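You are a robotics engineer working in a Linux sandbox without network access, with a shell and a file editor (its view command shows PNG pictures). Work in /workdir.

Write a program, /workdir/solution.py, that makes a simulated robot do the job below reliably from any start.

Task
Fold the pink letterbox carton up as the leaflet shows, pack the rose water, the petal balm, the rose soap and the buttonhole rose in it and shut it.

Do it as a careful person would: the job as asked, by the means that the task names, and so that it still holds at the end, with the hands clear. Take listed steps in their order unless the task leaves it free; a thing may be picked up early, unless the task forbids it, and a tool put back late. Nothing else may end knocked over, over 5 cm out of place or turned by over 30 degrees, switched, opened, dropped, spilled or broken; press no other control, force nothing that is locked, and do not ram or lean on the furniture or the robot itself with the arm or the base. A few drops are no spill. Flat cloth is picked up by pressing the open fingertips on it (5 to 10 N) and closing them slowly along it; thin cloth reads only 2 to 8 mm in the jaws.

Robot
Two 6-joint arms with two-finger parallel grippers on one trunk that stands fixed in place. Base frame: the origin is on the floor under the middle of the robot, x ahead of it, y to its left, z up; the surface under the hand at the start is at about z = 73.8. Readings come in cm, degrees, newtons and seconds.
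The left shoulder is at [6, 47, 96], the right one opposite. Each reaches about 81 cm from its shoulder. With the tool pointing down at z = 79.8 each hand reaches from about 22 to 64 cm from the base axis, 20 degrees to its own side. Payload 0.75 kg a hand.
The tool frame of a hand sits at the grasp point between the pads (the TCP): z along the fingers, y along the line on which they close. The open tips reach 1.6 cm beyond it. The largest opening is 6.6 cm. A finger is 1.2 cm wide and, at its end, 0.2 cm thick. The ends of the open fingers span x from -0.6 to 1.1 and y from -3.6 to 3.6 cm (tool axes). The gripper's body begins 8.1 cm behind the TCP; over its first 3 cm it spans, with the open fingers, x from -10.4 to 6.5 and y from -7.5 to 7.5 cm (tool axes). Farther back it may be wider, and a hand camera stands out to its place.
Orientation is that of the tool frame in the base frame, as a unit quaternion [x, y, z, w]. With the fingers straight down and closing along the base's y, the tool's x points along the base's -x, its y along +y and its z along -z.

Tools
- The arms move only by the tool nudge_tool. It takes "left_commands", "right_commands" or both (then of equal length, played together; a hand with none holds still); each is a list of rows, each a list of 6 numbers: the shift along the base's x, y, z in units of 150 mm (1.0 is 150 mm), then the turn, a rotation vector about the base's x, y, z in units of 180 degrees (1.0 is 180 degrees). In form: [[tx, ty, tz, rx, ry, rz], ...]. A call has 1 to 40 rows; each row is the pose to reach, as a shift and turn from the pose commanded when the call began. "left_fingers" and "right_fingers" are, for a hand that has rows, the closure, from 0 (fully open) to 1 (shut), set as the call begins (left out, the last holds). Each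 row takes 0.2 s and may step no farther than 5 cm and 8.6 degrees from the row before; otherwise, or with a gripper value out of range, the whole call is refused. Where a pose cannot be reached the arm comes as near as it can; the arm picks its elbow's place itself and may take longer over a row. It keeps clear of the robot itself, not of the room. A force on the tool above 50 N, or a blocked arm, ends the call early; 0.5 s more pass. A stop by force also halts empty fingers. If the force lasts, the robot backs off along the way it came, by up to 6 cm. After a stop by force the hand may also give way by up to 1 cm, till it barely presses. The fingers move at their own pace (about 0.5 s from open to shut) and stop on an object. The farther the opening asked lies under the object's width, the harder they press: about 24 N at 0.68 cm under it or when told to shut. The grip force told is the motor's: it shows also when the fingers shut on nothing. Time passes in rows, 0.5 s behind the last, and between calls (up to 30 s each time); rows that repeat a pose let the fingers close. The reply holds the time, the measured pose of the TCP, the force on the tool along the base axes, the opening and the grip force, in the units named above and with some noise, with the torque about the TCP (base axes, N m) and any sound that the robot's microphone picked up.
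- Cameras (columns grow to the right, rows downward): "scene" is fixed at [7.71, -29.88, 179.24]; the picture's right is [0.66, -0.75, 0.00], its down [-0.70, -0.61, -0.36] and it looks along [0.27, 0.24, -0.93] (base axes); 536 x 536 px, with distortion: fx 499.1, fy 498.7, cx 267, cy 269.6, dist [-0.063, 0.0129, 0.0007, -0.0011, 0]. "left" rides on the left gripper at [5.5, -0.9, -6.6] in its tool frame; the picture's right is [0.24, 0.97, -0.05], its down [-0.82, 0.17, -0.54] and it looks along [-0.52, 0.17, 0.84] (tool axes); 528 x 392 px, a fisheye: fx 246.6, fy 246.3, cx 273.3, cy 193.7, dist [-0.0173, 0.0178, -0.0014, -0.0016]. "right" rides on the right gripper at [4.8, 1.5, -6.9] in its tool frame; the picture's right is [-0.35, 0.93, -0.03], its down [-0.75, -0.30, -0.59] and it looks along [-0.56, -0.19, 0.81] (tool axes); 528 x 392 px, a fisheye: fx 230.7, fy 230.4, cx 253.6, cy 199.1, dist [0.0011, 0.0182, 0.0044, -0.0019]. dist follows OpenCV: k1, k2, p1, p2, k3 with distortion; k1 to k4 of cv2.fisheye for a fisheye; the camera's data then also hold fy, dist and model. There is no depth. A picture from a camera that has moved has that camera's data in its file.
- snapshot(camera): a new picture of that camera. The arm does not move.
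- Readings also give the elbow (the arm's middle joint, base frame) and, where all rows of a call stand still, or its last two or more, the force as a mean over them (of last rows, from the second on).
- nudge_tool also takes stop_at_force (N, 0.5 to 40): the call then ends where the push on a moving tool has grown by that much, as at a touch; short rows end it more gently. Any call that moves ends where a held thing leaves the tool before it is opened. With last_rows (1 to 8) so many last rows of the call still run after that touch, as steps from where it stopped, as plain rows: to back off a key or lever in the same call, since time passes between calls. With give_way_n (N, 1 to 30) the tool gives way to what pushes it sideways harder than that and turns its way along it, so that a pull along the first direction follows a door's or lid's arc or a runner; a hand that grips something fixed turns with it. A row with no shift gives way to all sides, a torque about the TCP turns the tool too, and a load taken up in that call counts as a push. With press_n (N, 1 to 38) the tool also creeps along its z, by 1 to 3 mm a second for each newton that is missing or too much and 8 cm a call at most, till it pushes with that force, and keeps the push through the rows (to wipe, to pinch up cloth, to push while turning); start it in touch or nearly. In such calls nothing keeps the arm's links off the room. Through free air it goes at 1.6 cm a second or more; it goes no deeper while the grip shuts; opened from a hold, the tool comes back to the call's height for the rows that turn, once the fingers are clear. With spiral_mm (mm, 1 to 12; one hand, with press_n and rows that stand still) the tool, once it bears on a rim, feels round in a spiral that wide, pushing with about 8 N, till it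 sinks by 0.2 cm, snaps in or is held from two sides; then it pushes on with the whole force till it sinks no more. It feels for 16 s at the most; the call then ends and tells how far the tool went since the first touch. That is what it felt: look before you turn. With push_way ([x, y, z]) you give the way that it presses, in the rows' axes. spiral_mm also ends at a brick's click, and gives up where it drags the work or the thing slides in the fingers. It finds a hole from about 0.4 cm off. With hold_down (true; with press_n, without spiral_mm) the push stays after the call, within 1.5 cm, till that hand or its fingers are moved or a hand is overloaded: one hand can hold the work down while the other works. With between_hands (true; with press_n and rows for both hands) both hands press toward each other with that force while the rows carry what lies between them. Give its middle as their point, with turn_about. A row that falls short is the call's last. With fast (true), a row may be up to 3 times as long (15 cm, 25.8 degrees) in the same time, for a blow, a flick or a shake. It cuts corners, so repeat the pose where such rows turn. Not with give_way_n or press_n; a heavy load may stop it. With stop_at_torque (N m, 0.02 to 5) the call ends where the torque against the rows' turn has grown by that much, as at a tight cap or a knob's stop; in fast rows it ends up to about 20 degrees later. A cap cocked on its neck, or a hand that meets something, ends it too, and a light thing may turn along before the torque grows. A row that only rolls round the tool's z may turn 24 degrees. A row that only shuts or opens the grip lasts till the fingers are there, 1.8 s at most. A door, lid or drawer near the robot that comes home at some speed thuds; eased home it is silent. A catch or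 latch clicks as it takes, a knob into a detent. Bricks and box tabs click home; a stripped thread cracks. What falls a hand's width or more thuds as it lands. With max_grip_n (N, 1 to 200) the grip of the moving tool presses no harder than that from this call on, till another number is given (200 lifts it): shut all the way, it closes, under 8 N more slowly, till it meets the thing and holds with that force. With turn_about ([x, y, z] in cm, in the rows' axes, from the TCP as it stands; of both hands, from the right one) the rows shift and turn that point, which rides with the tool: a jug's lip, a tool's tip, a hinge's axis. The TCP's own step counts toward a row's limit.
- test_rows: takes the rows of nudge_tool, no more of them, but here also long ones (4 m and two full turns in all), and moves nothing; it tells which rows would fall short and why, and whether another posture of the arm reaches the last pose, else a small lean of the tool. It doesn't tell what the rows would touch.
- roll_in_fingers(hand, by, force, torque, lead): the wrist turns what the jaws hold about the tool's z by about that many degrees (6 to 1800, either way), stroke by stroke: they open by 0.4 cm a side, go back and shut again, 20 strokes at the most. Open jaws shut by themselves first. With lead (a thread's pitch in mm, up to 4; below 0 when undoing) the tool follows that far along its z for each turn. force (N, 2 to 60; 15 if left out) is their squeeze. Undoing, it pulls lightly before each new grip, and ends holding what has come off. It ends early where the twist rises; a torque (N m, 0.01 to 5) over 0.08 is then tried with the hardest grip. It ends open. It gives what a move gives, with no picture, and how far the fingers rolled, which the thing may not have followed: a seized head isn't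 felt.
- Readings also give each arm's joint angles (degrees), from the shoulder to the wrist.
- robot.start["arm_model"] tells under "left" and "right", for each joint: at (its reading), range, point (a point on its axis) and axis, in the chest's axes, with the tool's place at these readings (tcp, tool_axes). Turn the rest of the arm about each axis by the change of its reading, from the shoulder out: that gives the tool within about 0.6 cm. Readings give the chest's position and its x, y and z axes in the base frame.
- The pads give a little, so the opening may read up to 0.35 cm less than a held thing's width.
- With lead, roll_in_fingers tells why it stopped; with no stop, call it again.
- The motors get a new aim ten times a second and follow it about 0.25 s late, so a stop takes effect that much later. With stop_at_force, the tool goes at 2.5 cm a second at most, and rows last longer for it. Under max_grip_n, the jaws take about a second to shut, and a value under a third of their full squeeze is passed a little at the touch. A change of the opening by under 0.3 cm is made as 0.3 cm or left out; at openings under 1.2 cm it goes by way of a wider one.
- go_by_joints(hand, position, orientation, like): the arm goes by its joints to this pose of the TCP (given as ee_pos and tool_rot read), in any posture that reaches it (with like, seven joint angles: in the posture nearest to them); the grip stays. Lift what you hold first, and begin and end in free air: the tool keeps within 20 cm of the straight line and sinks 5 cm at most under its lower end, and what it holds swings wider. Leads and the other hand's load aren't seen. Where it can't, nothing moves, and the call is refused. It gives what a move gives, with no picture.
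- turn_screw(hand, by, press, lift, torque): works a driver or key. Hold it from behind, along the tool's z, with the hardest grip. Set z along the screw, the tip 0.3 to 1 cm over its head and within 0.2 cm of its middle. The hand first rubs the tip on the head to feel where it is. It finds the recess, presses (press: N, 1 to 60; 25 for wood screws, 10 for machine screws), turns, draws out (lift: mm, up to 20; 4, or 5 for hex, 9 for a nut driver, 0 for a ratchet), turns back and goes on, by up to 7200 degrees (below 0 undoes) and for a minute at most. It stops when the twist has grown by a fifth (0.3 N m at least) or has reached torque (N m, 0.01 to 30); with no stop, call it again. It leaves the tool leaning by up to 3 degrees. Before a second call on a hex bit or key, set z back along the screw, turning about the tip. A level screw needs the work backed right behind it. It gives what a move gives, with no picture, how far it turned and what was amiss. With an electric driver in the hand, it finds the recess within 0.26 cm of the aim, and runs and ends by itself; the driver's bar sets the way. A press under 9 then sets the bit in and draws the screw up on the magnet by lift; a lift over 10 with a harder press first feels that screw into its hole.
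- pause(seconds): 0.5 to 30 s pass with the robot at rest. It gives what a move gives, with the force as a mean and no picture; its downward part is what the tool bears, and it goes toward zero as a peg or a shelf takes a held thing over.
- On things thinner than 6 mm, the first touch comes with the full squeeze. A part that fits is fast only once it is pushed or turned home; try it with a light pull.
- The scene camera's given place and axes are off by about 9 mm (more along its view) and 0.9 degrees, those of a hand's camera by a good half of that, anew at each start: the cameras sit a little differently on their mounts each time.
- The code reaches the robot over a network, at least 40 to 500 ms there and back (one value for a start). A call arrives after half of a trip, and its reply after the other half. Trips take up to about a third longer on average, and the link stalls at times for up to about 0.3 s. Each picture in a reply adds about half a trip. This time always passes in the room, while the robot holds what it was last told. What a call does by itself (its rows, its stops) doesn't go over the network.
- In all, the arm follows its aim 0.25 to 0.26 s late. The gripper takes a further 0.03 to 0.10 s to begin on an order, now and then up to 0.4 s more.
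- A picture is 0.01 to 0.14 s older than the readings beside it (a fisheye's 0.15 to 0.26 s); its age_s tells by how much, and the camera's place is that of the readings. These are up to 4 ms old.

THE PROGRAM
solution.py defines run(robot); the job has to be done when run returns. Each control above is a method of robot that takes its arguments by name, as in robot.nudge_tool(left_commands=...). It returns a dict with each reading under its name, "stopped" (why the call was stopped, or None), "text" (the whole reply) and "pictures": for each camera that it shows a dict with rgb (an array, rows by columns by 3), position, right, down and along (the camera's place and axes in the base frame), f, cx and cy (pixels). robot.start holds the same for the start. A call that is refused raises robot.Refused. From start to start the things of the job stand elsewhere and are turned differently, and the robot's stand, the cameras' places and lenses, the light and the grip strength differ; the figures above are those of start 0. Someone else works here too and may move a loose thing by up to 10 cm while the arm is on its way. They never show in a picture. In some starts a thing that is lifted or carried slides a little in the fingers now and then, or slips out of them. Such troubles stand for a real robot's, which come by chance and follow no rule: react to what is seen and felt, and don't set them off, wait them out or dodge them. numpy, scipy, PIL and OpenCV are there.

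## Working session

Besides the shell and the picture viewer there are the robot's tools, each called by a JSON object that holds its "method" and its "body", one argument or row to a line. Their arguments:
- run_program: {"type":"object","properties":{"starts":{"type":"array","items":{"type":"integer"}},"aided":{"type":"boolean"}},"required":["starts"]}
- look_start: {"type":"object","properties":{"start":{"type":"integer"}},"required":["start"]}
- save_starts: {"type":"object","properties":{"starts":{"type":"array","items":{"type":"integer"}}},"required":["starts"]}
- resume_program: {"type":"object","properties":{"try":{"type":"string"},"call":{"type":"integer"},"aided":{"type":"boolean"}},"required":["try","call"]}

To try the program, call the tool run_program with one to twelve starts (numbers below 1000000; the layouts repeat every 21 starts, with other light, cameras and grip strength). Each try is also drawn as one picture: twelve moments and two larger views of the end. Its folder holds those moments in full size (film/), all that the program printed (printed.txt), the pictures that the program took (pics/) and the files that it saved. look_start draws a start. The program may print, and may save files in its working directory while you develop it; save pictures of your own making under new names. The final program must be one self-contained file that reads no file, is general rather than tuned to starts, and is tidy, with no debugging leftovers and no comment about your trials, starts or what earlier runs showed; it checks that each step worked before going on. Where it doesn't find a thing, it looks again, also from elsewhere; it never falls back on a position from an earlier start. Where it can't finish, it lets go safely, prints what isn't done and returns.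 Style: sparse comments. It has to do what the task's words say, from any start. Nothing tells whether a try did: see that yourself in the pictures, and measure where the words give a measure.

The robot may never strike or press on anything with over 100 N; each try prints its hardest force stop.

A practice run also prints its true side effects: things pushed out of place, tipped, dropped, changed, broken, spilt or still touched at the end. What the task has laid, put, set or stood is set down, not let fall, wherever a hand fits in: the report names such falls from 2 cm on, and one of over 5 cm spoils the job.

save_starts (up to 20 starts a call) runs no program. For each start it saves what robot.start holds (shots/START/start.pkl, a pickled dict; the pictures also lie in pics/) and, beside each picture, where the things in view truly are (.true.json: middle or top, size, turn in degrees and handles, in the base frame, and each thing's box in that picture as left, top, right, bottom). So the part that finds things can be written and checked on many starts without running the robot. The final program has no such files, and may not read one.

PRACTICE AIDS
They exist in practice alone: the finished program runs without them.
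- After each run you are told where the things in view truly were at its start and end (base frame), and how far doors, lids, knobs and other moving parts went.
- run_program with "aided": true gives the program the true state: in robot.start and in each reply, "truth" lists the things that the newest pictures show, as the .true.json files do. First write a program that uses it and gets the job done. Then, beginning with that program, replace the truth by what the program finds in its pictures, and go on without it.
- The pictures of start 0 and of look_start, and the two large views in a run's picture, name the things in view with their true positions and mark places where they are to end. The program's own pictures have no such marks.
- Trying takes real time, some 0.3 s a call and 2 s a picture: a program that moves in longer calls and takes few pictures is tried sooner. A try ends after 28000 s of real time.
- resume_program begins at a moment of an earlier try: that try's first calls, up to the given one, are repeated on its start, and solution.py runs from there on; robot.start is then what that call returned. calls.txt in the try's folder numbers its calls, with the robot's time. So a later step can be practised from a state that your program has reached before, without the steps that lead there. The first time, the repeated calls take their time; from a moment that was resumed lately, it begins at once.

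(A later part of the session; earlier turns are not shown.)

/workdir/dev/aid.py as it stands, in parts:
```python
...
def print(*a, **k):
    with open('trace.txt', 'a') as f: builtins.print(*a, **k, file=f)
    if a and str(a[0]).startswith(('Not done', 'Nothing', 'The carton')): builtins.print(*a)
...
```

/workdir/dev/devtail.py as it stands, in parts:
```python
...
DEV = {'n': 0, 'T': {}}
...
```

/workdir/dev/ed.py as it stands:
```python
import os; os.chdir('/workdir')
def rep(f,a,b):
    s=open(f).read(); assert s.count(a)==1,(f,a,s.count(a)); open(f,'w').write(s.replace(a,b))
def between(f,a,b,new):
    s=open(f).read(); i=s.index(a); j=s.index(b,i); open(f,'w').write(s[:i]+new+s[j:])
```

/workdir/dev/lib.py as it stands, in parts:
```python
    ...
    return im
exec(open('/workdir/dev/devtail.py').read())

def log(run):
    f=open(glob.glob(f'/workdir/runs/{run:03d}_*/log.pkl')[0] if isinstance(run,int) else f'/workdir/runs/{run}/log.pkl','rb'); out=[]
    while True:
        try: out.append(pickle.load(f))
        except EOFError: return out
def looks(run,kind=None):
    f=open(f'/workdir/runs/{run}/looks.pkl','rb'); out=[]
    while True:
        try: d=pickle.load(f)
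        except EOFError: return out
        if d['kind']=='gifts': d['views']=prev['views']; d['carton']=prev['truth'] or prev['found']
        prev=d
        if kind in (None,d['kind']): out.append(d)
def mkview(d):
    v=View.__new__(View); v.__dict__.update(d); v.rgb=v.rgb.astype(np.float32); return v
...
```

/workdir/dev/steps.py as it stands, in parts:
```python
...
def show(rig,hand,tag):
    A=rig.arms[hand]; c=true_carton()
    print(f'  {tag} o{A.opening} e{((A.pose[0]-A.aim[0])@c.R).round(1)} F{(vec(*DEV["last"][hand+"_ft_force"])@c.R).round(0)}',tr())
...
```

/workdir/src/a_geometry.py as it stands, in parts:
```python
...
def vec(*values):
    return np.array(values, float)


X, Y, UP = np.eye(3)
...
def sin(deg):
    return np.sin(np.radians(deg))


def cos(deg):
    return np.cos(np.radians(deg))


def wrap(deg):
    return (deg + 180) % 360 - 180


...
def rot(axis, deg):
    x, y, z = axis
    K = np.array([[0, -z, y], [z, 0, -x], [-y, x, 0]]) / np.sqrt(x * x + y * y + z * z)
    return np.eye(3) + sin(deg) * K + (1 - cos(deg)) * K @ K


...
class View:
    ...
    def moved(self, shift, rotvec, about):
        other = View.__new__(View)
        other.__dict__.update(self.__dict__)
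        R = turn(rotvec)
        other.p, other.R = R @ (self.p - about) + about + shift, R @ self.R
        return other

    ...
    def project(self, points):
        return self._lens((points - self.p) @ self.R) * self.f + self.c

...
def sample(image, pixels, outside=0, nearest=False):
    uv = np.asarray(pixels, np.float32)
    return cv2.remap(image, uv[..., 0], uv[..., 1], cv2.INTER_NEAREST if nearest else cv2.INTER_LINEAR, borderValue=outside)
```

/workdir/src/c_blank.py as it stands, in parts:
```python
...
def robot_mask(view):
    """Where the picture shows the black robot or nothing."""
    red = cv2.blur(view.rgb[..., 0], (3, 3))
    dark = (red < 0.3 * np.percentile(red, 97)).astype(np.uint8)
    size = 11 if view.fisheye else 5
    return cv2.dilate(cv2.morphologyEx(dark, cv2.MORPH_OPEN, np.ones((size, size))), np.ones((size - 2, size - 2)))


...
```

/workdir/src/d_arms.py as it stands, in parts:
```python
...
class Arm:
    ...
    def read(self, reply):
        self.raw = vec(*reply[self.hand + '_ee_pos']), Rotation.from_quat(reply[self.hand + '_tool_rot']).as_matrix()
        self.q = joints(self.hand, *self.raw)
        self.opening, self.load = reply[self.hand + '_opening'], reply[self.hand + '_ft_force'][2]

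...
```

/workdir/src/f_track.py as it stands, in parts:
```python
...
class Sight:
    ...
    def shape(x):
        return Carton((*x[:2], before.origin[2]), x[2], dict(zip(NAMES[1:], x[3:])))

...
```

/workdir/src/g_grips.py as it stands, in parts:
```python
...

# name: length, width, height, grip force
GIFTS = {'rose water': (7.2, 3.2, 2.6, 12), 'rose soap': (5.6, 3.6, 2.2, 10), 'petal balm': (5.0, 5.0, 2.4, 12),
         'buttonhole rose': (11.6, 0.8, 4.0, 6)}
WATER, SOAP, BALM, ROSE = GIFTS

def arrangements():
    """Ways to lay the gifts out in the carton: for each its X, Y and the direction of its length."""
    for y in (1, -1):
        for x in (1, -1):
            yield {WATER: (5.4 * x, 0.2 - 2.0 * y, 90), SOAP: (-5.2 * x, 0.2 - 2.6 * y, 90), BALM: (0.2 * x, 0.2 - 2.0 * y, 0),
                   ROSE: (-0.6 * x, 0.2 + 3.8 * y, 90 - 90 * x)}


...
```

View /workdir/v/l.png

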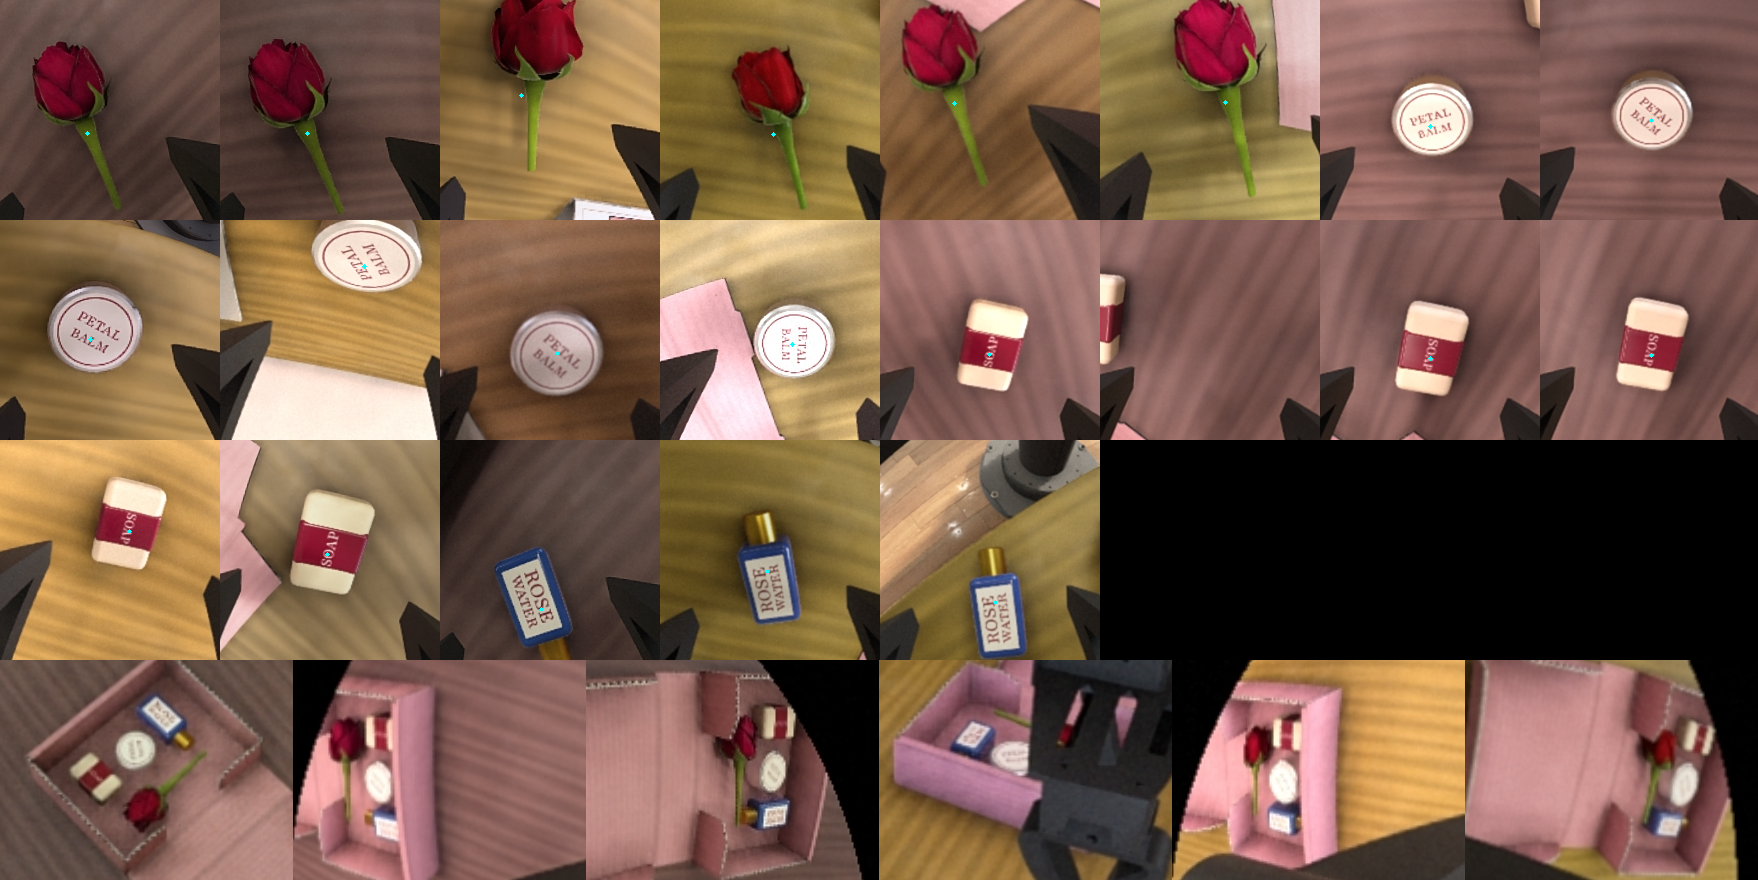

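```bash
cd /workdir && python3 - <<'E'
import sys; sys.path.insert(0,'/workdir/dev')
from ed import *
s=open('src/g_grips.py').read(); i=s.index('# name: length'); j=s.index('def arrangements')
head=s[i:j]; open('src/g_grips.py','w').write(s[:i]+s[j:])
open('src/g_gifts.py','w').write('''# ---------------------------------------------------------------- finding the gifts

'''+head+'''CELL = 0.3
TINTS = {'pale': (-0.3, 0.7, 0.6), 'red': (1, -1, 0), 'green': (-0.7, 1, -0.3), 'blue': (-1, 0, 1), 'light': (1, 0, 0)}


def gift_marks(name, along):
    """What a gift looks like from above: a tint, where it is strong, where it is weak, and by about how much."""
    x, y = np.meshgrid(*[CELL * np.arange(-24, 25)] * 2)
    u, v = x * cos(along) + y * sin(along), y * cos(along) - x * sin(along)

    def box(length, width, middle=0.0):
        return np.clip(0.5 + np.minimum(length / 2 - abs(u - middle), width / 2 - abs(v)) / CELL, 0, 1)

    def disc(radius, middle=0.0):
        return np.clip(0.5 + (radius - np.hypot(u - middle, v)) / CELL, 0, 1)

    if name == WATER:
        label, rim, round_it = box(4, 2.2), box(5.8, 3.4) - box(4.6, 2.6), box(8, 6) - box(6.4, 4.2)
        return [('light', label, rim, 0.5), *[('blue', rim * (s * v > 0), other, by) for s in (1, -1) for other, by in ((label, 0.35), (round_it, 0.6))]]
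    if name == SOAP:
        band, round_it = box(2.2, 3.4), box(8, 6) - box(6, 4)
        return [('red', band, round_it, 0.5), *[mark for s in (1, -1) for end in [box(1.5, 3.3, 2 * s)]
                                                for mark in (('red', band, end, 0.7), ('pale', end, round_it * (s * u > 1), 0.3))]]
    if name == BALM:
        sectors = [x * cos(a) + y * sin(a) > 0.87 * np.hypot(x, y) for a in range(0, 360, 45)]
        return [('pale', (disc(2.3) - disc(1.5)) * sector, (disc(3.7) - disc(2.7)) * sector, 0.25) for sector in sectors]
    return [('red', disc(1.5, -3.7), disc(3.3, -3.7) - disc(2.5, -3.7), 0.8), ('green', box(3, 0.7), disc(1.5, -3.7), 1.3),
            *[('green', box(5.5, 0.6, 1.7), (box(5.5, 3, 1.7) - box(5.5, 1.4, 1.7)) * (s * v > 0), 0.2) for s in (1, -1)]]


def find_gifts(views, table, names=tuple(GIFTS), corners=((16, -78), (86, 78))):
    """The middle and the direction of each of these gifts that the pictures show."""
    xs, ys = (np.arange(low, high, CELL) for low, high in zip(*corners))
    ground = np.stack(np.meshgrid(xs, ys, table), -1)[:, :, 0]
    tops = []
    for view in views:
        pixels = view.project(ground + 2.3 * UP)
        top = np.log(sample(cv2.GaussianBlur(view.rgb, (0, 0), 0.6), pixels) + 12)
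        tints = {tint: top @ np.float32(mix) for tint, mix in TINTS.items()}
        tints['pale'] = cv2.morphologyEx(tints['pale'], cv2.MORPH_CLOSE, np.ones((3, 3)))
        hidden = sample(robot_mask(view), pixels, 1, True) > 0
        tints['pale'][hidden] = np.percentile(tints['pale'][~hidden], 70) if not hidden.all() else 0
        tops.append(tints)

    def likeness(tints, marks):
        values = [np.tanh(cv2.filter2D(tints[tint], -1, np.float32(strong / strong.sum() - weak / weak.sum())) / by)
                  for tint, strong, weak, by in marks]
        return np.exp(np.log(np.maximum(values, 0) + 0.03).mean(0))

    found, free = {}, np.ones(ground.shape[:2], bool)
    for name in names:
        best = (0, None, None)
        for along in range(0, {BALM: 1, ROSE: 360}.get(name, 180), 6):
            marks = gift_marks(name, along)
            score = sum(likeness(tints, marks) ** 4 for tints in tops) ** 0.25 * free
            if score.max() > best[0]:
                best = score.max(), ground.reshape(-1, 3)[score.argmax()], along
        DEV.setdefault('like', {})[name] = best[0]  # dev
        if best[0] > DEV.get('least', 0.55):
            found[name] = best[1:]
            free &= np.linalg.norm(ground - best[1], axis=2) > 3
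    return found


def bare_table(views, table, known):
    """Function that tells how much of some discs is seen to have the colour that the table has at the known points."""
    def colours(view, points):
        tone = np.log(sample(view.rgb, view.project(np.column_stack([points, np.full(len(points), table)]))[None])[0] + 12)
        return tone - 0.8 * tone.mean(1, keepdims=True)

    def share(discs, radius):
        points = (discs[:, None] + radius * np.array([(0, 0)] + [(cos(a), sin(a)) for a in range(0, 360, 45)])).reshape(-1, 2)
        return max([(np.linalg.norm(colours(view, points) - wood, axis=1) < 0.15).mean() for view, wood in woods], default=0)

    seen = [(view, known[sample(robot_mask(view), view.project(np.column_stack([known, np.full(len(known), table)]))[None], 1, True)[0] == 0])
            for view in views]
    woods = [(view, np.median(colours(view, points), axis=0)) for view, points in seen if len(points) > 5]
    return share


''')
E
cat > dev/evg.py <<'E'
import sys,time
from lib import *
from multiprocessing import Pool
cv2.setNumThreads(1)
def cmp(g,t):
    out=''; bad=False
    for n in t:
        if n not in g: continue
        e=np.linalg.norm((g[n][0]-t[n][0])[:2]); a={BALM:0,ROSE:wrap(g[n][1]-t[n][1])}.get(n,wrap(2*(g[n][1]-t[n][1]))/2)
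        out+=f" {n[-4:]} {DEV['like'][n]:.2f} {e:.1f} {a:.0f}"+('!!' if e>2.5 else '')
    return out
def blind(V,t):
    """paint the gifts over"""
    W=[]
    for v in V:
        v=v.moved(np.zeros(3),np.zeros(3),v.p); m=np.zeros(v.rgb.shape[:2],np.uint8)
        for n,(p,a) in t.items():
            L=GIFTS[n][0]/2+1.5; P=np.array([p+rot(UP,a)@vec(x,y,z) for x in(-L,0,L) for y in(-3.8,3.8) for z in(0,4.5)]); u=v.project(P)
            if np.ptp(u,axis=0).max()<450: cv2.fillConvexPoly(m,cv2.convexHull(u.astype(np.int32)),1)
        v.rgb=cv2.inpaint(v.rgb.astype(np.uint8),m,3,cv2.INPAINT_TELEA).astype(np.float32); W.append(v)
    return W
def one(run):
    DEV['least']=0; out=[]; L=looks(run); G=[d for d in L if d['kind']=='gifts']
    for d in (G[:1]+G[1:][-1:] if 'o' in sys.argv[2] else []):
        V=[mkview(v) for v in d['views']]; z=d['carton'][0][2]; t0=time.time(); s=f"{run} {d['n']}"+cmp(find_gifts(V,z),d['truth'] or d['found']); dt=time.time()-t0
        find_gifts(blind(V,d['truth'] or d['found']),z); out.append(s+f" FP {np.array(list(DEV['like'].values()))} {dt:.0f}s")
    s=run
    for d in L:
        if d['kind']=='close' and 'c' in sys.argv[2]:
            p=d['prior'][:2]; s+=' |'+cmp(find_gifts([mkview(d['views'][0])],d['carton'][0][2],[d['name']],(p-13,p+13)),{d['name']:d['truth']})
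    return '\n'.join(out+[s]*(s!=run))
if __name__=='__main__':
    runs=sorted({p.split('/')[-2] for a in sys.argv[1].split(',') for p in glob.glob(f'/workdir/runs/{a}/looks.pkl')})
    with Pool(2) as p:
        for s in p.imap(one,runs): print(s)
E
cd dev && export OMP_NUM_THREADS=1 OPENBLAS_NUM_THREADS=1 && time python3 evg.py '074_start8,077*' oc
```

```text
074_start8 48 ater 0.90 0.8 0 soap 1.04 0.2 -3 balm 1.03 0.2 0 rose 1.09 0.8 -1 FP [0.45 0.27 1.   0.26] 14s
077_start0 48 ater 0.89 0.6 0 soap 1.01 0.4 4 balm 1.03 0.4 0 rose 1.02 1.1 -1 FP [0.33 0.3  0.85 0.23] 14s
077_start0 378 ater 0.72 1.3 -1 soap 0.96 0.3 5 balm 1.31 0.4 0 rose 1.10 0.1 -2 FP [0.32 0.35 0.85 0.22] 11s
077_start0 | soap 0.95 0.1 -2 | soap 0.89 0.3 1 | soap 0.88 0.2 1 | balm 1.03 0.4 0 | rose 0.98 0.6 -1 | ater 0.90 0.7 0 | soap 0.90 0.2 1 | balm 1.02 0.4 0 | rose 0.98 0.5 2
077_start1 48 ater 0.86 0.9 -2 soap 0.85 0.3 1 balm 1.22 0.4 0 rose 0.86 0.9 -22 FP [0.35 0.33 0.97 0.21] 11s
077_start1 70 ater 0.86 0.9 -2 soap 0.85 0.3 1 balm 1.03 0.6 0 rose 1.03 0.6 20 FP [0.33 0.31 0.92 0.24] 11s
077_start1 | balm 1.03 0.4 0 | rose 0.96 0.8 -22
077_start11 48 ater 0.45 46.9 -12!! soap 0.96 0.6 2 balm 1.22 0.4 0 rose 0.86 1.0 9 FP [0.45 0.35 0.89 0.28] 11s
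077_start11 348 ater 0.50 26.8 -88!! soap 0.68 0.1 8 balm 1.14 0.3 0 rose 0.88 1.6 8 FP [0.5  0.38 0.89 0.29] 11s
077_start11 | ater 0.55 3.8 0!! | ater 0.53 4.2 82!! | soap 0.92 0.1 -4 | balm 1.03 0.4 0 | rose 0.94 0.8 3
077_start13 48 ater 0.51 3.9 -3!! soap 0.85 0.4 -3 balm 1.03 0.2 0 rose 0.92 0.8 -3 FP [0.35 0.32 1.   0.24] 11s
077_start13 69 ater 0.46 1.7 81 soap 0.85 0.4 3 balm 1.03 0.3 0 rose 0.94 0.5 -2 FP [0.35 0.32 1.   0.25] 11s
077_start13 | balm 1.03 0.2 0 | rose 0.97 0.5 -3
077_start4 48 ater 0.80 0.8 3 soap 0.94 0.2 0 balm 1.06 0.1 0 rose 0.91 0.5 -1 FP [0.38 0.27 0.86 0.24] 11s
077_start4 70 ater 0.79 0.8 3 soap 0.94 0.2 0 balm 1.13 0.1 0 rose 1.06 0.7 -2 FP [0.41 0.29 0.9  0.25] 10s
077_start4 | balm 0.99 0.2 0 | rose 0.97 0.5 -1
077_start6 48 ater 0.85 0.9 -3 soap 1.09 0.4 4 balm 1.20 0.1 0 rose 1.10 0.6 0 FP [0.36 0.3  0.88 0.21] 11s
077_start6 59 ater 0.85 0.9 -3 soap 0.96 0.4 1 balm 1.20 0.1 0 rose 1.11 0.6 0 FP [0.37 0.3  0.88 0.21] 10s
077_start6 | soap 0.98 0.4 -2
real	2m37.038s
user	4m51.740s
sys	0m0.604s
```

```bash
cd /workdir && wc -l src/*.py dev/*.py && cat src/a_geometry.py src/b_carton.py
```

```text
   168 src/a_geometry.py
    99 src/b_carton.py
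    68 src/c_blank.py
   191 src/d_arms.py
    84 src/e_calibrate.py
   122 src/f_track.py
    87 src/g_gifts.py
    59 src/g_grips.py
   168 src/h_job.py
   273 src/i_fold.py
   157 src/j_pack.py
    71 src/k_shut.py
    37 src/l_run.py
    81 dev/aid.py
    27 dev/base0.py
    75 dev/base1.py
   103 dev/devtail.py
     5 dev/ed.py
    35 dev/evg.py
    27 dev/evt.py
     8 dev/exp.py
    38 dev/exp_side.py
    48 dev/feas.py
    13 dev/feas2.py
    53 dev/fit1.py
    25 dev/kincal.py
    28 dev/lib.py
    50 dev/model1.py
    15 dev/show.py
   234 dev/steps.py
   234 dev/steps_073.py
    34 dev/util.py
    14 dev/vc.py
    13 dev/vg.py
     9 dev/vl.py
    11 dev/vz.py
  2764 total
"""Folds the letterbox carton, packs the four gifts in it and shuts it."""
import re

import cv2
import numpy as np
from scipy.optimize import least_squares
from scipy.spatial.transform import Rotation

HANDS = ('left', 'right')
SIDE = {'left': 1, 'right': -1}
REACH = 59.2
OPEN = 6.6


class Missed(Exception):
    """An attempt at a step went wrong."""


class Failed(Exception):
    """The job cannot be finished."""


# ---------------------------------------------------------------- geometry

def vec(*values):
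    return np.array(values, float)


X, Y, UP = np.eye(3)


def unit(v):
    v = np.asarray(v, float)
    return v / np.linalg.norm(v)


def sin(deg):
    return np.sin(np.radians(deg))


def cos(deg):
    return np.cos(np.radians(deg))


def wrap(deg):
    return (deg + 180) % 360 - 180


def heading(v):
    return np.degrees(np.arctan2(v[1], v[0]))


def rot(axis, deg):
    x, y, z = axis
    K = np.array([[0, -z, y], [z, 0, -x], [-y, x, 0]]) / np.sqrt(x * x + y * y + z * z)
    return np.eye(3) + sin(deg) * K + (1 - cos(deg)) * K @ K


def turn(rotvec):
    return Rotation.from_rotvec(rotvec, degrees=True).as_matrix()


def turn_of(R):
    return Rotation.from_matrix(R).as_rotvec(degrees=True)


def frame(z, x):
    z = unit(z)
    x = unit(x - z * (x @ z))
    return np.column_stack([x, np.cross(z, x), z])


def lean(way, deg):
    """Direction that points down, tipped by deg toward a level way."""
    return unit([way[0], way[1], 0]) * sin(deg) - UP * cos(deg)


def between(a, b, t):
    return a[0] + (b[0] - a[0]) * t, turn(turn_of(b[1] @ a[1].T) * t) @ a[1]


DOWN = frame(-UP, -X)


def shoulder(hand):
    return vec(6, 47 * SIDE[hand], 96)


def stretch(hand, p, R):
    return np.linalg.norm(p - 19.97 * R[:, 2] - shoulder(hand))


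def joints(hand, p, R):
    w = p - 19.97 * R[:, 2] - shoulder(hand)
    a, b, d = 30.585, 30.0, np.clip(np.linalg.norm(w), 1, 60.58)
    crank = np.arctan2(5.955, 30)
    waist = heading(w)
    lift = np.degrees(np.arctan2(np.hypot(w[0], w[1]), w[2]) - np.arccos((a * a + d * d - b * b) / (2 * a * d)) - crank)
    bend = np.degrees(np.pi - np.arccos((a * a + b * b - d * d) / (2 * a * b)) + crank)
    M = (rot(UP, waist) @ rot(Y, lift + bend)).T @ R
    return vec(waist, lift, bend, heading(M[:, 2]), np.degrees(np.arccos(np.clip(M[2, 2], -1, 1))), heading([-M[2, 0], M[2, 1]]))


def arm_chain(hand, q):
    """Elbow, wrist, TCP and tool axes at the joint angles q."""
    upper = rot(UP, q[0]) @ rot(Y, q[1])
    fore = upper @ rot(Y, q[2])
    R = fore @ rot(UP, q[3]) @ rot(Y, q[4]) @ rot(UP, q[5])
    elbow = shoulder(hand) + upper @ vec(5.955, 0, 30)
    wrist = elbow + 30 * fore[:, 2]
    return elbow, wrist, wrist + 19.97 * R[:, 2], R


# ---------------------------------------------------------------- cameras

class View:
    """A picture together with its camera."""

    def __init__(self, picture):
        self.rgb = np.asarray(picture['rgb'], np.float32)
        self.p = vec(*picture['position'])
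        self.R = Rotation.from_matrix(np.column_stack([picture[k] for k in ('right', 'down', 'along')])).as_matrix()
        self.f = vec(picture['f'], picture.get('fy', picture['f']))
        self.c = vec(picture['cx'], picture['cy'])
        self.fisheye = picture.get('model') == 'fisheye'
        self.dist = np.r_[picture.get('dist', []), np.zeros(5)]

    def moved(self, shift, rotvec, about):
        other = View.__new__(View)
        other.__dict__.update(self.__dict__)
        R = turn(rotvec)
        other.p, other.R = R @ (self.p - about) + about + shift, R @ self.R
        return other

    def _lens(self, c):
        d = self.dist
        if self.fisheye:
            r = np.hypot(c[..., 0], c[..., 1]) + 1e-9
            t = np.minimum(np.arctan2(r, c[..., 2]), 1.6)
            return c[..., :2] * (t * (1 + t ** 2 * (d[0] + t ** 2 * (d[1] + t ** 2 * (d[2] + t ** 2 * d[3])))) / r)[..., None]
        depth = np.maximum(c[..., 2], 1e-3)
        a, b = c[..., 0] / depth, c[..., 1] / depth
        r2 = np.minimum(a * a + b * b, 2.0)
        k = 1 + r2 * (d[0] + r2 * (d[1] + r2 * d[4]))
        return np.stack([a * k + 2 * d[2] * a * b + d[3] * (r2 + 2 * a * a), b * k + d[2] * (r2 + 2 * b * b) + 2 * d[3] * a * b], -1)

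    def project(self, points):
        return self._lens((points - self.p) @ self.R) * self.f + self.c

    def rays(self, pixels):
        goal = (np.asarray(pixels, float) - self.c) / self.f
        m = goal.copy()
        for _ in range(8):
            r = np.linalg.norm(m, axis=-1, keepdims=True) + 1e-9
            c = np.concatenate([m * np.sin(r) / r, np.cos(r)] if self.fisheye else [m, np.ones_like(r)], -1)
            m = m + goal - self._lens(c)
        return (c / np.linalg.norm(c, axis=-1, keepdims=True)) @ self.R.T

    def on_level(self, pixels, z):
        d = self.rays(pixels)
        return self.p + d * ((z - self.p[2]) / np.minimum(d[..., 2:], -1e-3))


def sample(image, pixels, outside=0, nearest=False):
    uv = np.asarray(pixels, np.float32)
    return cv2.remap(image, uv[..., 0], uv[..., 1], cv2.INTER_NEAREST if nearest else cv2.INTER_LINEAR, borderValue=outside)


# ---------------------------------------------------------------- the carton
# Carton frame: origin under the middle of its bottom, +Y toward the lid, Z up. '+' and '-' name the two X sides.

HALF = 0.14


def blank_panels():
    """name: (parent, point on its crease, crease axis, outline), as the blank lies flat."""
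    def both(half):
        return half + [(-x, y) for x, y in half[::-1]]

    panels = {
        'bottom': (None, (0, 0), (1, 0), both([(10.15, -8.15), (10.15, 8.15)])),
        'front': ('bottom', (0, -8.15), (-1, 0), both([(10.2, -13.5), (10.2, -8.15)])),
        'top': ('front', (0, -13.5), (-1, 0), both([(9.9, -14.2), (9.9, -13.5)])),
        'inner': ('top', (0, -14.2), (-1, 0),
                  both([(3.9, -19.3), (4.1, -19.6), (7.1, -19.6), (7.3, -19.3), (9.55, -19.3), (9.9, -14.2)])),
        'back': ('bottom', (0, 8.15), (1, 0), both([(10.2, 8.15), (10.2, 13.45)])),
        'lid': ('back', (0, 13.45), (1, 0), both([(9.7, 13.45), (9.7, 28.7)])),
        'flap': ('lid', (0, 28.7), (1, 0), both([(9.2, 28.7), (8.0, 33.2)]))}
    paired = {
        'side': ('bottom', (10.15, 0), (0, -1), [(10.15, -7.8), (15.45, -7.8), (15.45, 7.8), (10.15, 7.8)]),
        'front ear': ('side', (0, -7.8), (-1, 0), [(10.5, -7.8), (10.5, -13.8), (14.25, -13.8), (15.15, -11.85), (15.15, -7.8)]),
        'back ear': ('side', (0, 7.8), (1, 0), [(15.3, 7.8), (15.3, 11.85), (14.3, 13.8), (10.5, 13.8), (10.5, 7.8)]),
        'wing': ('lid', (9.7, 0), (0, -1), [(9.7, 13.95), (11.0, 14.6), (12.6, 16.2), (14.2, 18.9), (14.2, 26.3), (9.7, 28.0)])}
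    for s, sign in ((1, '+'), (-1, '-')):
        for name, (parent, at, axis, outline) in paired.items():
            panels[name + sign] = (parent + sign * (parent == 'side'), (s * at[0], at[1]), (axis[0], s * axis[1]),
                                   [(s * x, y) for x, y in outline][::s])
    return panels


PANELS = blank_panels()
NAMES = list(PANELS)
OUTLINES = [np.array(panel[3], np.float32) for panel in PANELS.values()]


def edge_samples(step=0.5):
    """Points along the outlines and slots: panel number, place, outward normal and the panel beyond, if any."""
    slots = [(0, np.array([(c - 1.8, -7.8), (c - 1.8, -7.35), (c + 1.8, -7.35), (c + 1.8, -7.8)])) for c in (5.6, -5.6)]
    rows = []
    for k, (panel, loop) in enumerate(list(enumerate(OUTLINES)) + slots):
        for a, b in zip(loop, np.roll(loop, -1, 0)):
            n = max(1, int(np.linalg.norm(b - a) / step))
            out = unit([b[1] - a[1], a[0] - b[0]])
            for t in (np.arange(n) + 0.5) / n:
                p = a + (b - a) * t
                beyond = tuple(map(float, p + 0.03 * out))
                others = [i for i, o in enumerate(OUTLINES) if k < len(OUTLINES) and cv2.pointPolygonTest(o, beyond, False) > 0]
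                rows.append([panel, *p, 0, *out, 0, max(others, default=-1)])
    rows = np.array(rows)
    return rows[:, 0].astype(int), rows[:, 1:4], rows[:, 4:7], rows[:, 7].astype(int)


EDGE_PANEL, EDGE_AT, EDGE_OUT, EDGE_BEYOND = edge_samples()
EDGE_CREASE = EDGE_BEYOND >= 0


class Carton:
    """Where the carton stands and how far each crease is folded."""

    def __init__(self, origin, yaw, angles=None):
        self.origin, self.yaw, self.R = vec(*origin), yaw, rot(UP, yaw)
        self.angles = {name: 0.0 for name in NAMES[1:]} | (angles or {})
        self.poses = {'bottom': (self.origin + HALF * UP, self.R)}
        for name in NAMES[1:]:
            parent, at, axis, _ = PANELS[name]
            (t, R), fold, o = self.poses[parent], rot((*axis, 0), self.angles[name]), vec(*at, 0)
            self.poses[name] = (t + R @ (o - fold @ o), R @ fold)

    def folded(self, angles):
        return Carton(self.origin, self.yaw, self.angles | angles)

    def at(self, x, y, z):
        return self.origin + self.R @ vec(x, y, z)

    def way(self, x, y, z=0):
        return self.R @ vec(x, y, z)

    def local(self, points):
        return (points - self.origin) @ self.R

    def to_base(self, p, R):
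        return self.at(*p), self.R @ R

    def to_local(self, p, R):
        return self.local(p), self.R.T @ R

    def on(self, name, x, y, z=0):
        t, R = self.poses[name]
        return t + R @ vec(x, y, z)

    def edges(self):
        """Edge samples in the base frame: place, outward normal and the panel's normal."""
        t = np.array([self.poses[n][0] for n in NAMES])[EDGE_PANEL]
        R = np.array([self.poses[n][1] for n in NAMES])[EDGE_PANEL]
        return t + np.einsum('nij,nj->ni', R, EDGE_AT), np.einsum('nij,nj->ni', R, EDGE_OUT), R[:, :, 2]
```

```bash
cd /workdir && cat src/c_blank.py src/d_arms.py
```

```text
# ---------------------------------------------------------------- finding the flat blank

def robot_mask(view):
    """Where the picture shows the black robot or nothing."""
    red = cv2.blur(view.rgb[..., 0], (3, 3))
    dark = (red < 0.3 * np.percentile(red, 97)).astype(np.uint8)
    size = 11 if view.fisheye else 5
    return cv2.dilate(cv2.morphologyEx(dark, cv2.MORPH_OPEN, np.ones((size, size))), np.ones((size - 2, size - 2)))


def find_blank(view, table):
    """Coarse pose of the blank, by matching its outline with a top view of the table."""
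    xs, ys = np.arange(-10, 100, 0.5), np.arange(-85, 85, 0.5)
    ground = np.stack([*np.meshgrid(xs, ys), np.full((len(ys), len(xs)), table)], -1)
    pixels = view.project(ground)
    top = np.log(sample(cv2.GaussianBlur(view.rgb, (0, 0), 1), pixels) + 12)
    seen = cv2.erode(1 - sample(robot_mask(view), pixels, 1, True), np.ones((7, 7)))
    tone = cv2.GaussianBlur(top @ np.float32([1, -2, 1.6]), (0, 0), 1)
    slope = np.dstack([cv2.Sobel(tone, cv2.CV_32F, 1, 0), cv2.Sobel(tone, cv2.CV_32F, 0, 1)])
    slope *= (seen / np.maximum(np.linalg.norm(slope, axis=2), 0.6))[..., None]
    best = (-1, None)
    for yaw in range(0, 360, 2):
        R = rot(UP, yaw)
        cell = np.round(2 * EDGE_AT[~EDGE_CREASE] @ R.T).astype(int) + 72
        pattern = np.zeros((145, 145, 2), np.float32)
        np.add.at(pattern, (cell[:, 1], cell[:, 0]), -(EDGE_OUT[~EDGE_CREASE] @ R.T)[:, :2])
        _, score, _, (i, j) = cv2.minMaxLoc(cv2.matchTemplate(slope, pattern, cv2.TM_CCORR) / len(cell))
        if score > best[0]:
            best = (score, Carton((xs[i + 72], ys[j + 72], table), yaw))
    return best


def fit_camera(view, carton, about, start=np.zeros(6), spans=(30, 30, 20, 12, 8, 5, 3, 3)):
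    """Shift and turn of the camera that lay the flat blank's outline on the picture, its information and its support."""
    tone = cv2.GaussianBlur(view.rgb @ np.float32([0.3, 0, 0.7]), (0, 0), 0.7)
    mask = robot_mask(view)
    P, N, _ = (a[~EDGE_CREASE] for a in carton.edges())
    prior = np.diag(np.repeat([1.5, 4.0], 3) ** -2.0)
    x = start.copy()
    for span in spans:
        cam = view.moved(x[:3], x[3:], about)
        Q = P + UP * HALF * np.where(((cam.p - P) * N).sum(1) > 0, -1, 1)[:, None]
        uv = cam.project(Q)
        n = (cam.project(Q + 0.05 * np.cross(UP, N)) - uv)[:, ::-1] * [1, -1]
        n /= np.linalg.norm(n, axis=1, keepdims=True) + 1e-9
        n *= np.sign(((cam.project(Q + 0.05 * N) - uv) * n).sum(1))[:, None]
        s = np.arange(-span - 1, span + 1.01, 0.5)
        line = uv[:, None] + s[:, None] * n[:, None]
        profile, hidden = sample(tone, line), sample(mask, line, 1, True) > 0
        drop = (profile[:, :-4] - profile[:, 4:]) * ~(hidden[:, :-4] | hidden[:, 4:])
        k = (drop * np.exp(-0.5 * (s[2:-2] / span) ** 2)).argmax(1).clip(1, len(s) - 6)
        a, b, c = (drop[np.arange(len(k)), k + j] for j in (-1, 0, 1))
        found = uv + n * (s[k + 2] + 0.5 * np.clip(0.5 * (a - c) / np.minimum(a - 2 * b + c, -1e-3), -1, 1))[:, None]
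        ok = b > 0.07 * np.percentile(tone, 97)

        def miss(x):
            return ((view.moved(x[:3], x[3:], about).project(Q[ok]) - found[ok]) * n[ok]).sum(1)

        for _ in range(3):
            r = miss(x)
            J = np.stack([(miss(x + 1e-3 * e) - r) / 1e-3 for e in np.eye(6)], 1)
            w = 1 / (max(0.6, span / 5) ** 2 + r * r)
            information = J.T @ (J * w[:, None]) + prior
            x = x - np.linalg.solve(information, J.T @ (w * r) + prior @ x)
    visible = ~hidden[:, len(s) // 2]
    return x, information, (abs(miss(x)) < 1.5).sum() / max(visible.sum(), 100)


# ---------------------------------------------------------------- the arms

STIFFNESS = vec(147, 265, 300, 75, 117, 40)
TIP = vec(0.27, 0, 1.6)


def tip_at(point, R, side=0.0, push=(0, 0, 0)):
    """Waypoint that puts the fingertips' middle, or a point that far to its side, on a point."""
    return point - R @ (TIP + side * Y), R, vec(*push)


class Arm:
    """One arm: its calibration and the state of the friction compensation. Poses are true poses of the TCP."""

    def __init__(self, hand, reply):
        self.hand = hand
        self.offsets, self.shift, self.mount = np.zeros(6), np.zeros(3), np.zeros(6)
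        self.band = vec(0.16, 1.25, 0.45, 0.15, 0.25, 0.35)
        self.sag = vec(0, 1.45, 0.4, 0, 0, 0)
        self.force, self.grips = np.zeros(3), False
        self.going, self.bias = np.zeros(6), np.zeros(6)
        self.read(reply)
        self.sent = (self.raw[0], DOWN if np.linalg.norm(turn_of(self.raw[1] @ DOWN.T)) < 5 else self.raw[1])
        self.aim = self.pose

    def read(self, reply):
        self.raw = vec(*reply[self.hand + '_ee_pos']), Rotation.from_quat(reply[self.hand + '_tool_rot']).as_matrix()
        self.q = joints(self.hand, *self.raw)
        self.opening, self.load = reply[self.hand + '_opening'], reply[self.hand + '_ft_force'][2]

    def halt(self, sent):
        self.sent, self.aim, self.force, self.bias, self.going = sent, self.pose, np.zeros(3), np.zeros(6), np.zeros(6)

    @property
    def pose(self):
        _, _, p, R = arm_chain(self.hand, self.q + self.offsets)
        return p + self.shift, R

    def joints_for(self, pose):
        return joints(self.hand, pose[0] - self.shift, pose[1]) - self.offsets

    def give(self, q, force):
        """How far the joints yield when the fingertips push with a force."""
        at = arm_chain(self.hand, q)[2]
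        levers = np.array([arm_chain(self.hand, q + 0.1 * e)[2] - at for e in np.eye(6)]) / np.radians(0.1) / 100
        return np.degrees(levers @ force / STIFFNESS)

    def command(self, pose, force):
        """The pose to send so that the soft, sticky joints go on to the given one and push there with the force."""
        q = self.joints_for(pose)
        self.going = np.clip(self.going + wrap(q - self.joints_for(self.aim)) / 0.12, -1, 1)
        self.aim, self.force = pose, force
        lead = self.band * self.going - self.sag + self.bias + (self.give(q, force) if force.any() else 0)
        return arm_chain(self.hand, q + lead)[2:]

    def route(self, goal, height):
        """Poses that rise to a height, cross over while the wrist turns within its range, and come down on the goal."""
        self.bias = np.zeros(6)
        ends = [(np.r_[p[:2], max(p[2], height)], R) for p, R in (self.aim, goal[:2])]
        a, b = (self.joints_for(pose) for pose in ends)
        poses = ends[:1]
        for t in np.linspace(0, 1, 2 + int(abs(b - a).max() / 24))[1:-1]:
            p, q = ends[0][0] + (ends[1][0] - ends[0][0]) * t, a + (b - a) * t
            for _ in range(4):
                R = arm_chain(self.hand, q + self.offsets)[3]
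                q[:3] = (q[:3] + self.joints_for((p, R))[:3]) / 2
            poses.append((p, R))
        return poses + [ends[1], goal]

    def tip(self, side=0.0):
        p, R = self.pose
        return p + R @ (TIP + side * Y)

    def true_view(self, view):
        """The hand camera's picture with its calibrated place."""
        (p0, R0), (p, R) = self.raw, self.pose
        return view.moved(p + R @ self.mount[:3] - p0, turn_of(R @ turn(self.mount[3:]) @ R0.T), p0)


class Rig:
    """Moves the arms and takes pictures."""

    def __init__(self, robot):
        self.robot = robot
        self.arms = {hand: Arm(hand, robot.start) for hand in HANDS}
        self.scene, self.heard = None, ''

    def call(self, name, **arguments):
        reply = getattr(self.robot, name)(**arguments)
        self.heard += str(reply.get('heard', ''))
        if 'left_ee_pos' in reply:
            for arm in self.arms.values():
                arm.read(reply)
        return reply

    def go(self, hand, pose):
        """Go by the joints, which also makes the commanded pose known again."""
        arm = self.arms[hand]
        q = arm.joints_for(pose)
        p, R = arm_chain(hand, q)[2:]
        posture = np.insert(q * [-SIDE[hand], 1, 1, -SIDE[hand], 1, -SIDE[hand]], 2, 0)
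        self.call('go_by_joints', hand=hand, position=p.tolist(), orientation=Rotation.from_matrix(R).as_quat().tolist(), like=posture.tolist())
        arm.sent, arm.aim, arm.bias, arm.going, arm.force = (p, R), pose, np.zeros(6), np.zeros(6), np.zeros(3)

    def picture(self, camera):
        return View(self.call('snapshot', camera=camera)['pictures'][camera])

    def view(self, camera):
        """A new picture, with the camera in its calibrated place."""
        view = self.picture(camera)
        if camera in HANDS:
            return self.arms[camera].true_view(view)
        view.p, view.R = self.scene.p, self.scene.R
        return view

    def move(self, paths, step=2.5, rest=0, fingers=None, **options):
        """Take the hands along their waypoints (place, axes and perhaps a push), together; tells why it was stopped, if it was."""
        paths = {hand: path if isinstance(path, list) else [path] for hand, path in paths.items()}
        wanted = {hand: [] for hand in paths}
        for k in range(max(map(len, paths.values())) + rest):
            legs = {hand: ((*self.arms[hand].aim, self.arms[hand].force), (*path[min(k, len(path) - 1)], np.zeros(3)))
                    for hand, path in paths.items()}
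            n = max(1, *(int(np.ceil(max(np.linalg.norm(b[0] - a[0]) / step, np.linalg.norm(turn_of(b[1] @ a[1].T)) / 6,
                                         np.linalg.norm(b[2] - a[2]) / 7))) for a, b in legs.values()))
            for hand, (a, b) in legs.items():
                wanted[hand] += [self.arms[hand].command(between(a, b, t), a[2] + (b[2] - a[2]) * t) for t in np.arange(1, n + 1) / n]
        for hand, closure in (fingers or {}).items():
            options[hand + '_fingers'], self.arms[hand].grips = float(closure), False
        return self.send(wanted, **options)

    def send(self, wanted, **options):
        rows = {hand: [self.arms[hand].sent] for hand in wanted}
        for poses in zip(*wanted.values()):
            legs = {hand: (rows[hand][-1], within_reach(hand, pose)) for hand, pose in zip(wanted, poses)}
            n = max(1, *(int(np.ceil(max(np.linalg.norm(b[0] - a[0]) / 4.8, np.linalg.norm(turn_of(b[1] @ a[1].T)) / 8.2)))
                         for a, b in legs.values()))
            for hand, (a, b) in legs.items():
                rows[hand] += [between(a, b, (i + 1) / n) for i in range(n)]
        done, total = 0, len(rows[hand]) - 1
        while done < total:
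            n = min(40, total - done)
            while any(np.linalg.norm(turn_of(R @ r[done][1].T)) > 100 for r in rows.values() for _, R in r[done:done + n + 1]):
                n -= 1
            for hand, r in rows.items():
                p0, R0 = r[done]
                options[hand + '_commands'] = [np.r_[(p - p0) / 15, turn_of(R @ R0.T) / 180].tolist() for p, R in r[done + 1:done + n + 1]]
                self.arms[hand].sent = r[done + n]
            reply = self.call('nudge_tool', **options)
            lost = re.search(r'row (\d+) \((\w+) hand\): the held thing left', reply['stopped'] or '')
            if lost and not self.arms[lost[2]].grips:
                return self.resume({hand: r[done + min(int(lost[1]), n):] for hand, r in rows.items()}, **options)
            if reply['stopped']:
                for arm in self.arms.values():
                    arm.halt(arm.raw)
                return reply['stopped']
            short = re.search(r'\(row (\d+): (.*?); short by ([\d.]+) cm', ' '.join(str(v) for k, v in reply.items() if 'out of reach' in k))
            if short:
                for hand, r in rows.items():
                    a, b = r[done + int(short[1]) - 1], r[done + int(short[1])]
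                    missing = float(short[3]) * any(k.startswith(hand + ' hand out') for k in reply)
                    self.arms[hand].halt(between(b, a, min(1, missing / (np.linalg.norm(b[0] - a[0]) + 1e-6))))
                return short[2]
            done += n
        return None

    def resume(self, rest, **options):
        """Go on after a stop that came only because card sprang away from between the jaws."""
        wanted = {hand: rest.get(hand, [arm.sent] * max(map(len, rest.values()))) for hand, arm in self.arms.items()}
        for arm in self.arms.values():
            arm.sent = arm.raw
        return self.send(wanted, **options)

    def settle(self, *hands, within=0.2, tries=3, most=3.0):
        """Correct the commands until the hands stand where they were aimed; tells whether they do."""
        for attempt in range(tries + 1):
            off = [self.arms[h] for h in hands if np.linalg.norm(self.arms[h].pose[0] - self.arms[h].aim[0]) > within]
            if not off or attempt == tries:
                return not off
            for arm in off:
                error = wrap(arm.joints_for((arm.aim[0], arm.pose[1]) if attempt else arm.aim) - arm.q)
                arm.going = np.where(abs(error) > 0.1, np.sign(error), arm.going)
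                arm.bias = np.clip(arm.bias + 0.9 * error, -most, most)
            self.move({arm.hand: arm.aim for arm in off})


def within_reach(hand, pose, reach=REACH):
    p, R = pose
    wrist = p - 19.97 * R[:, 2] - shoulder(hand)
    return p - wrist * max(0.0, 1 - reach / np.linalg.norm(wrist)), R
```

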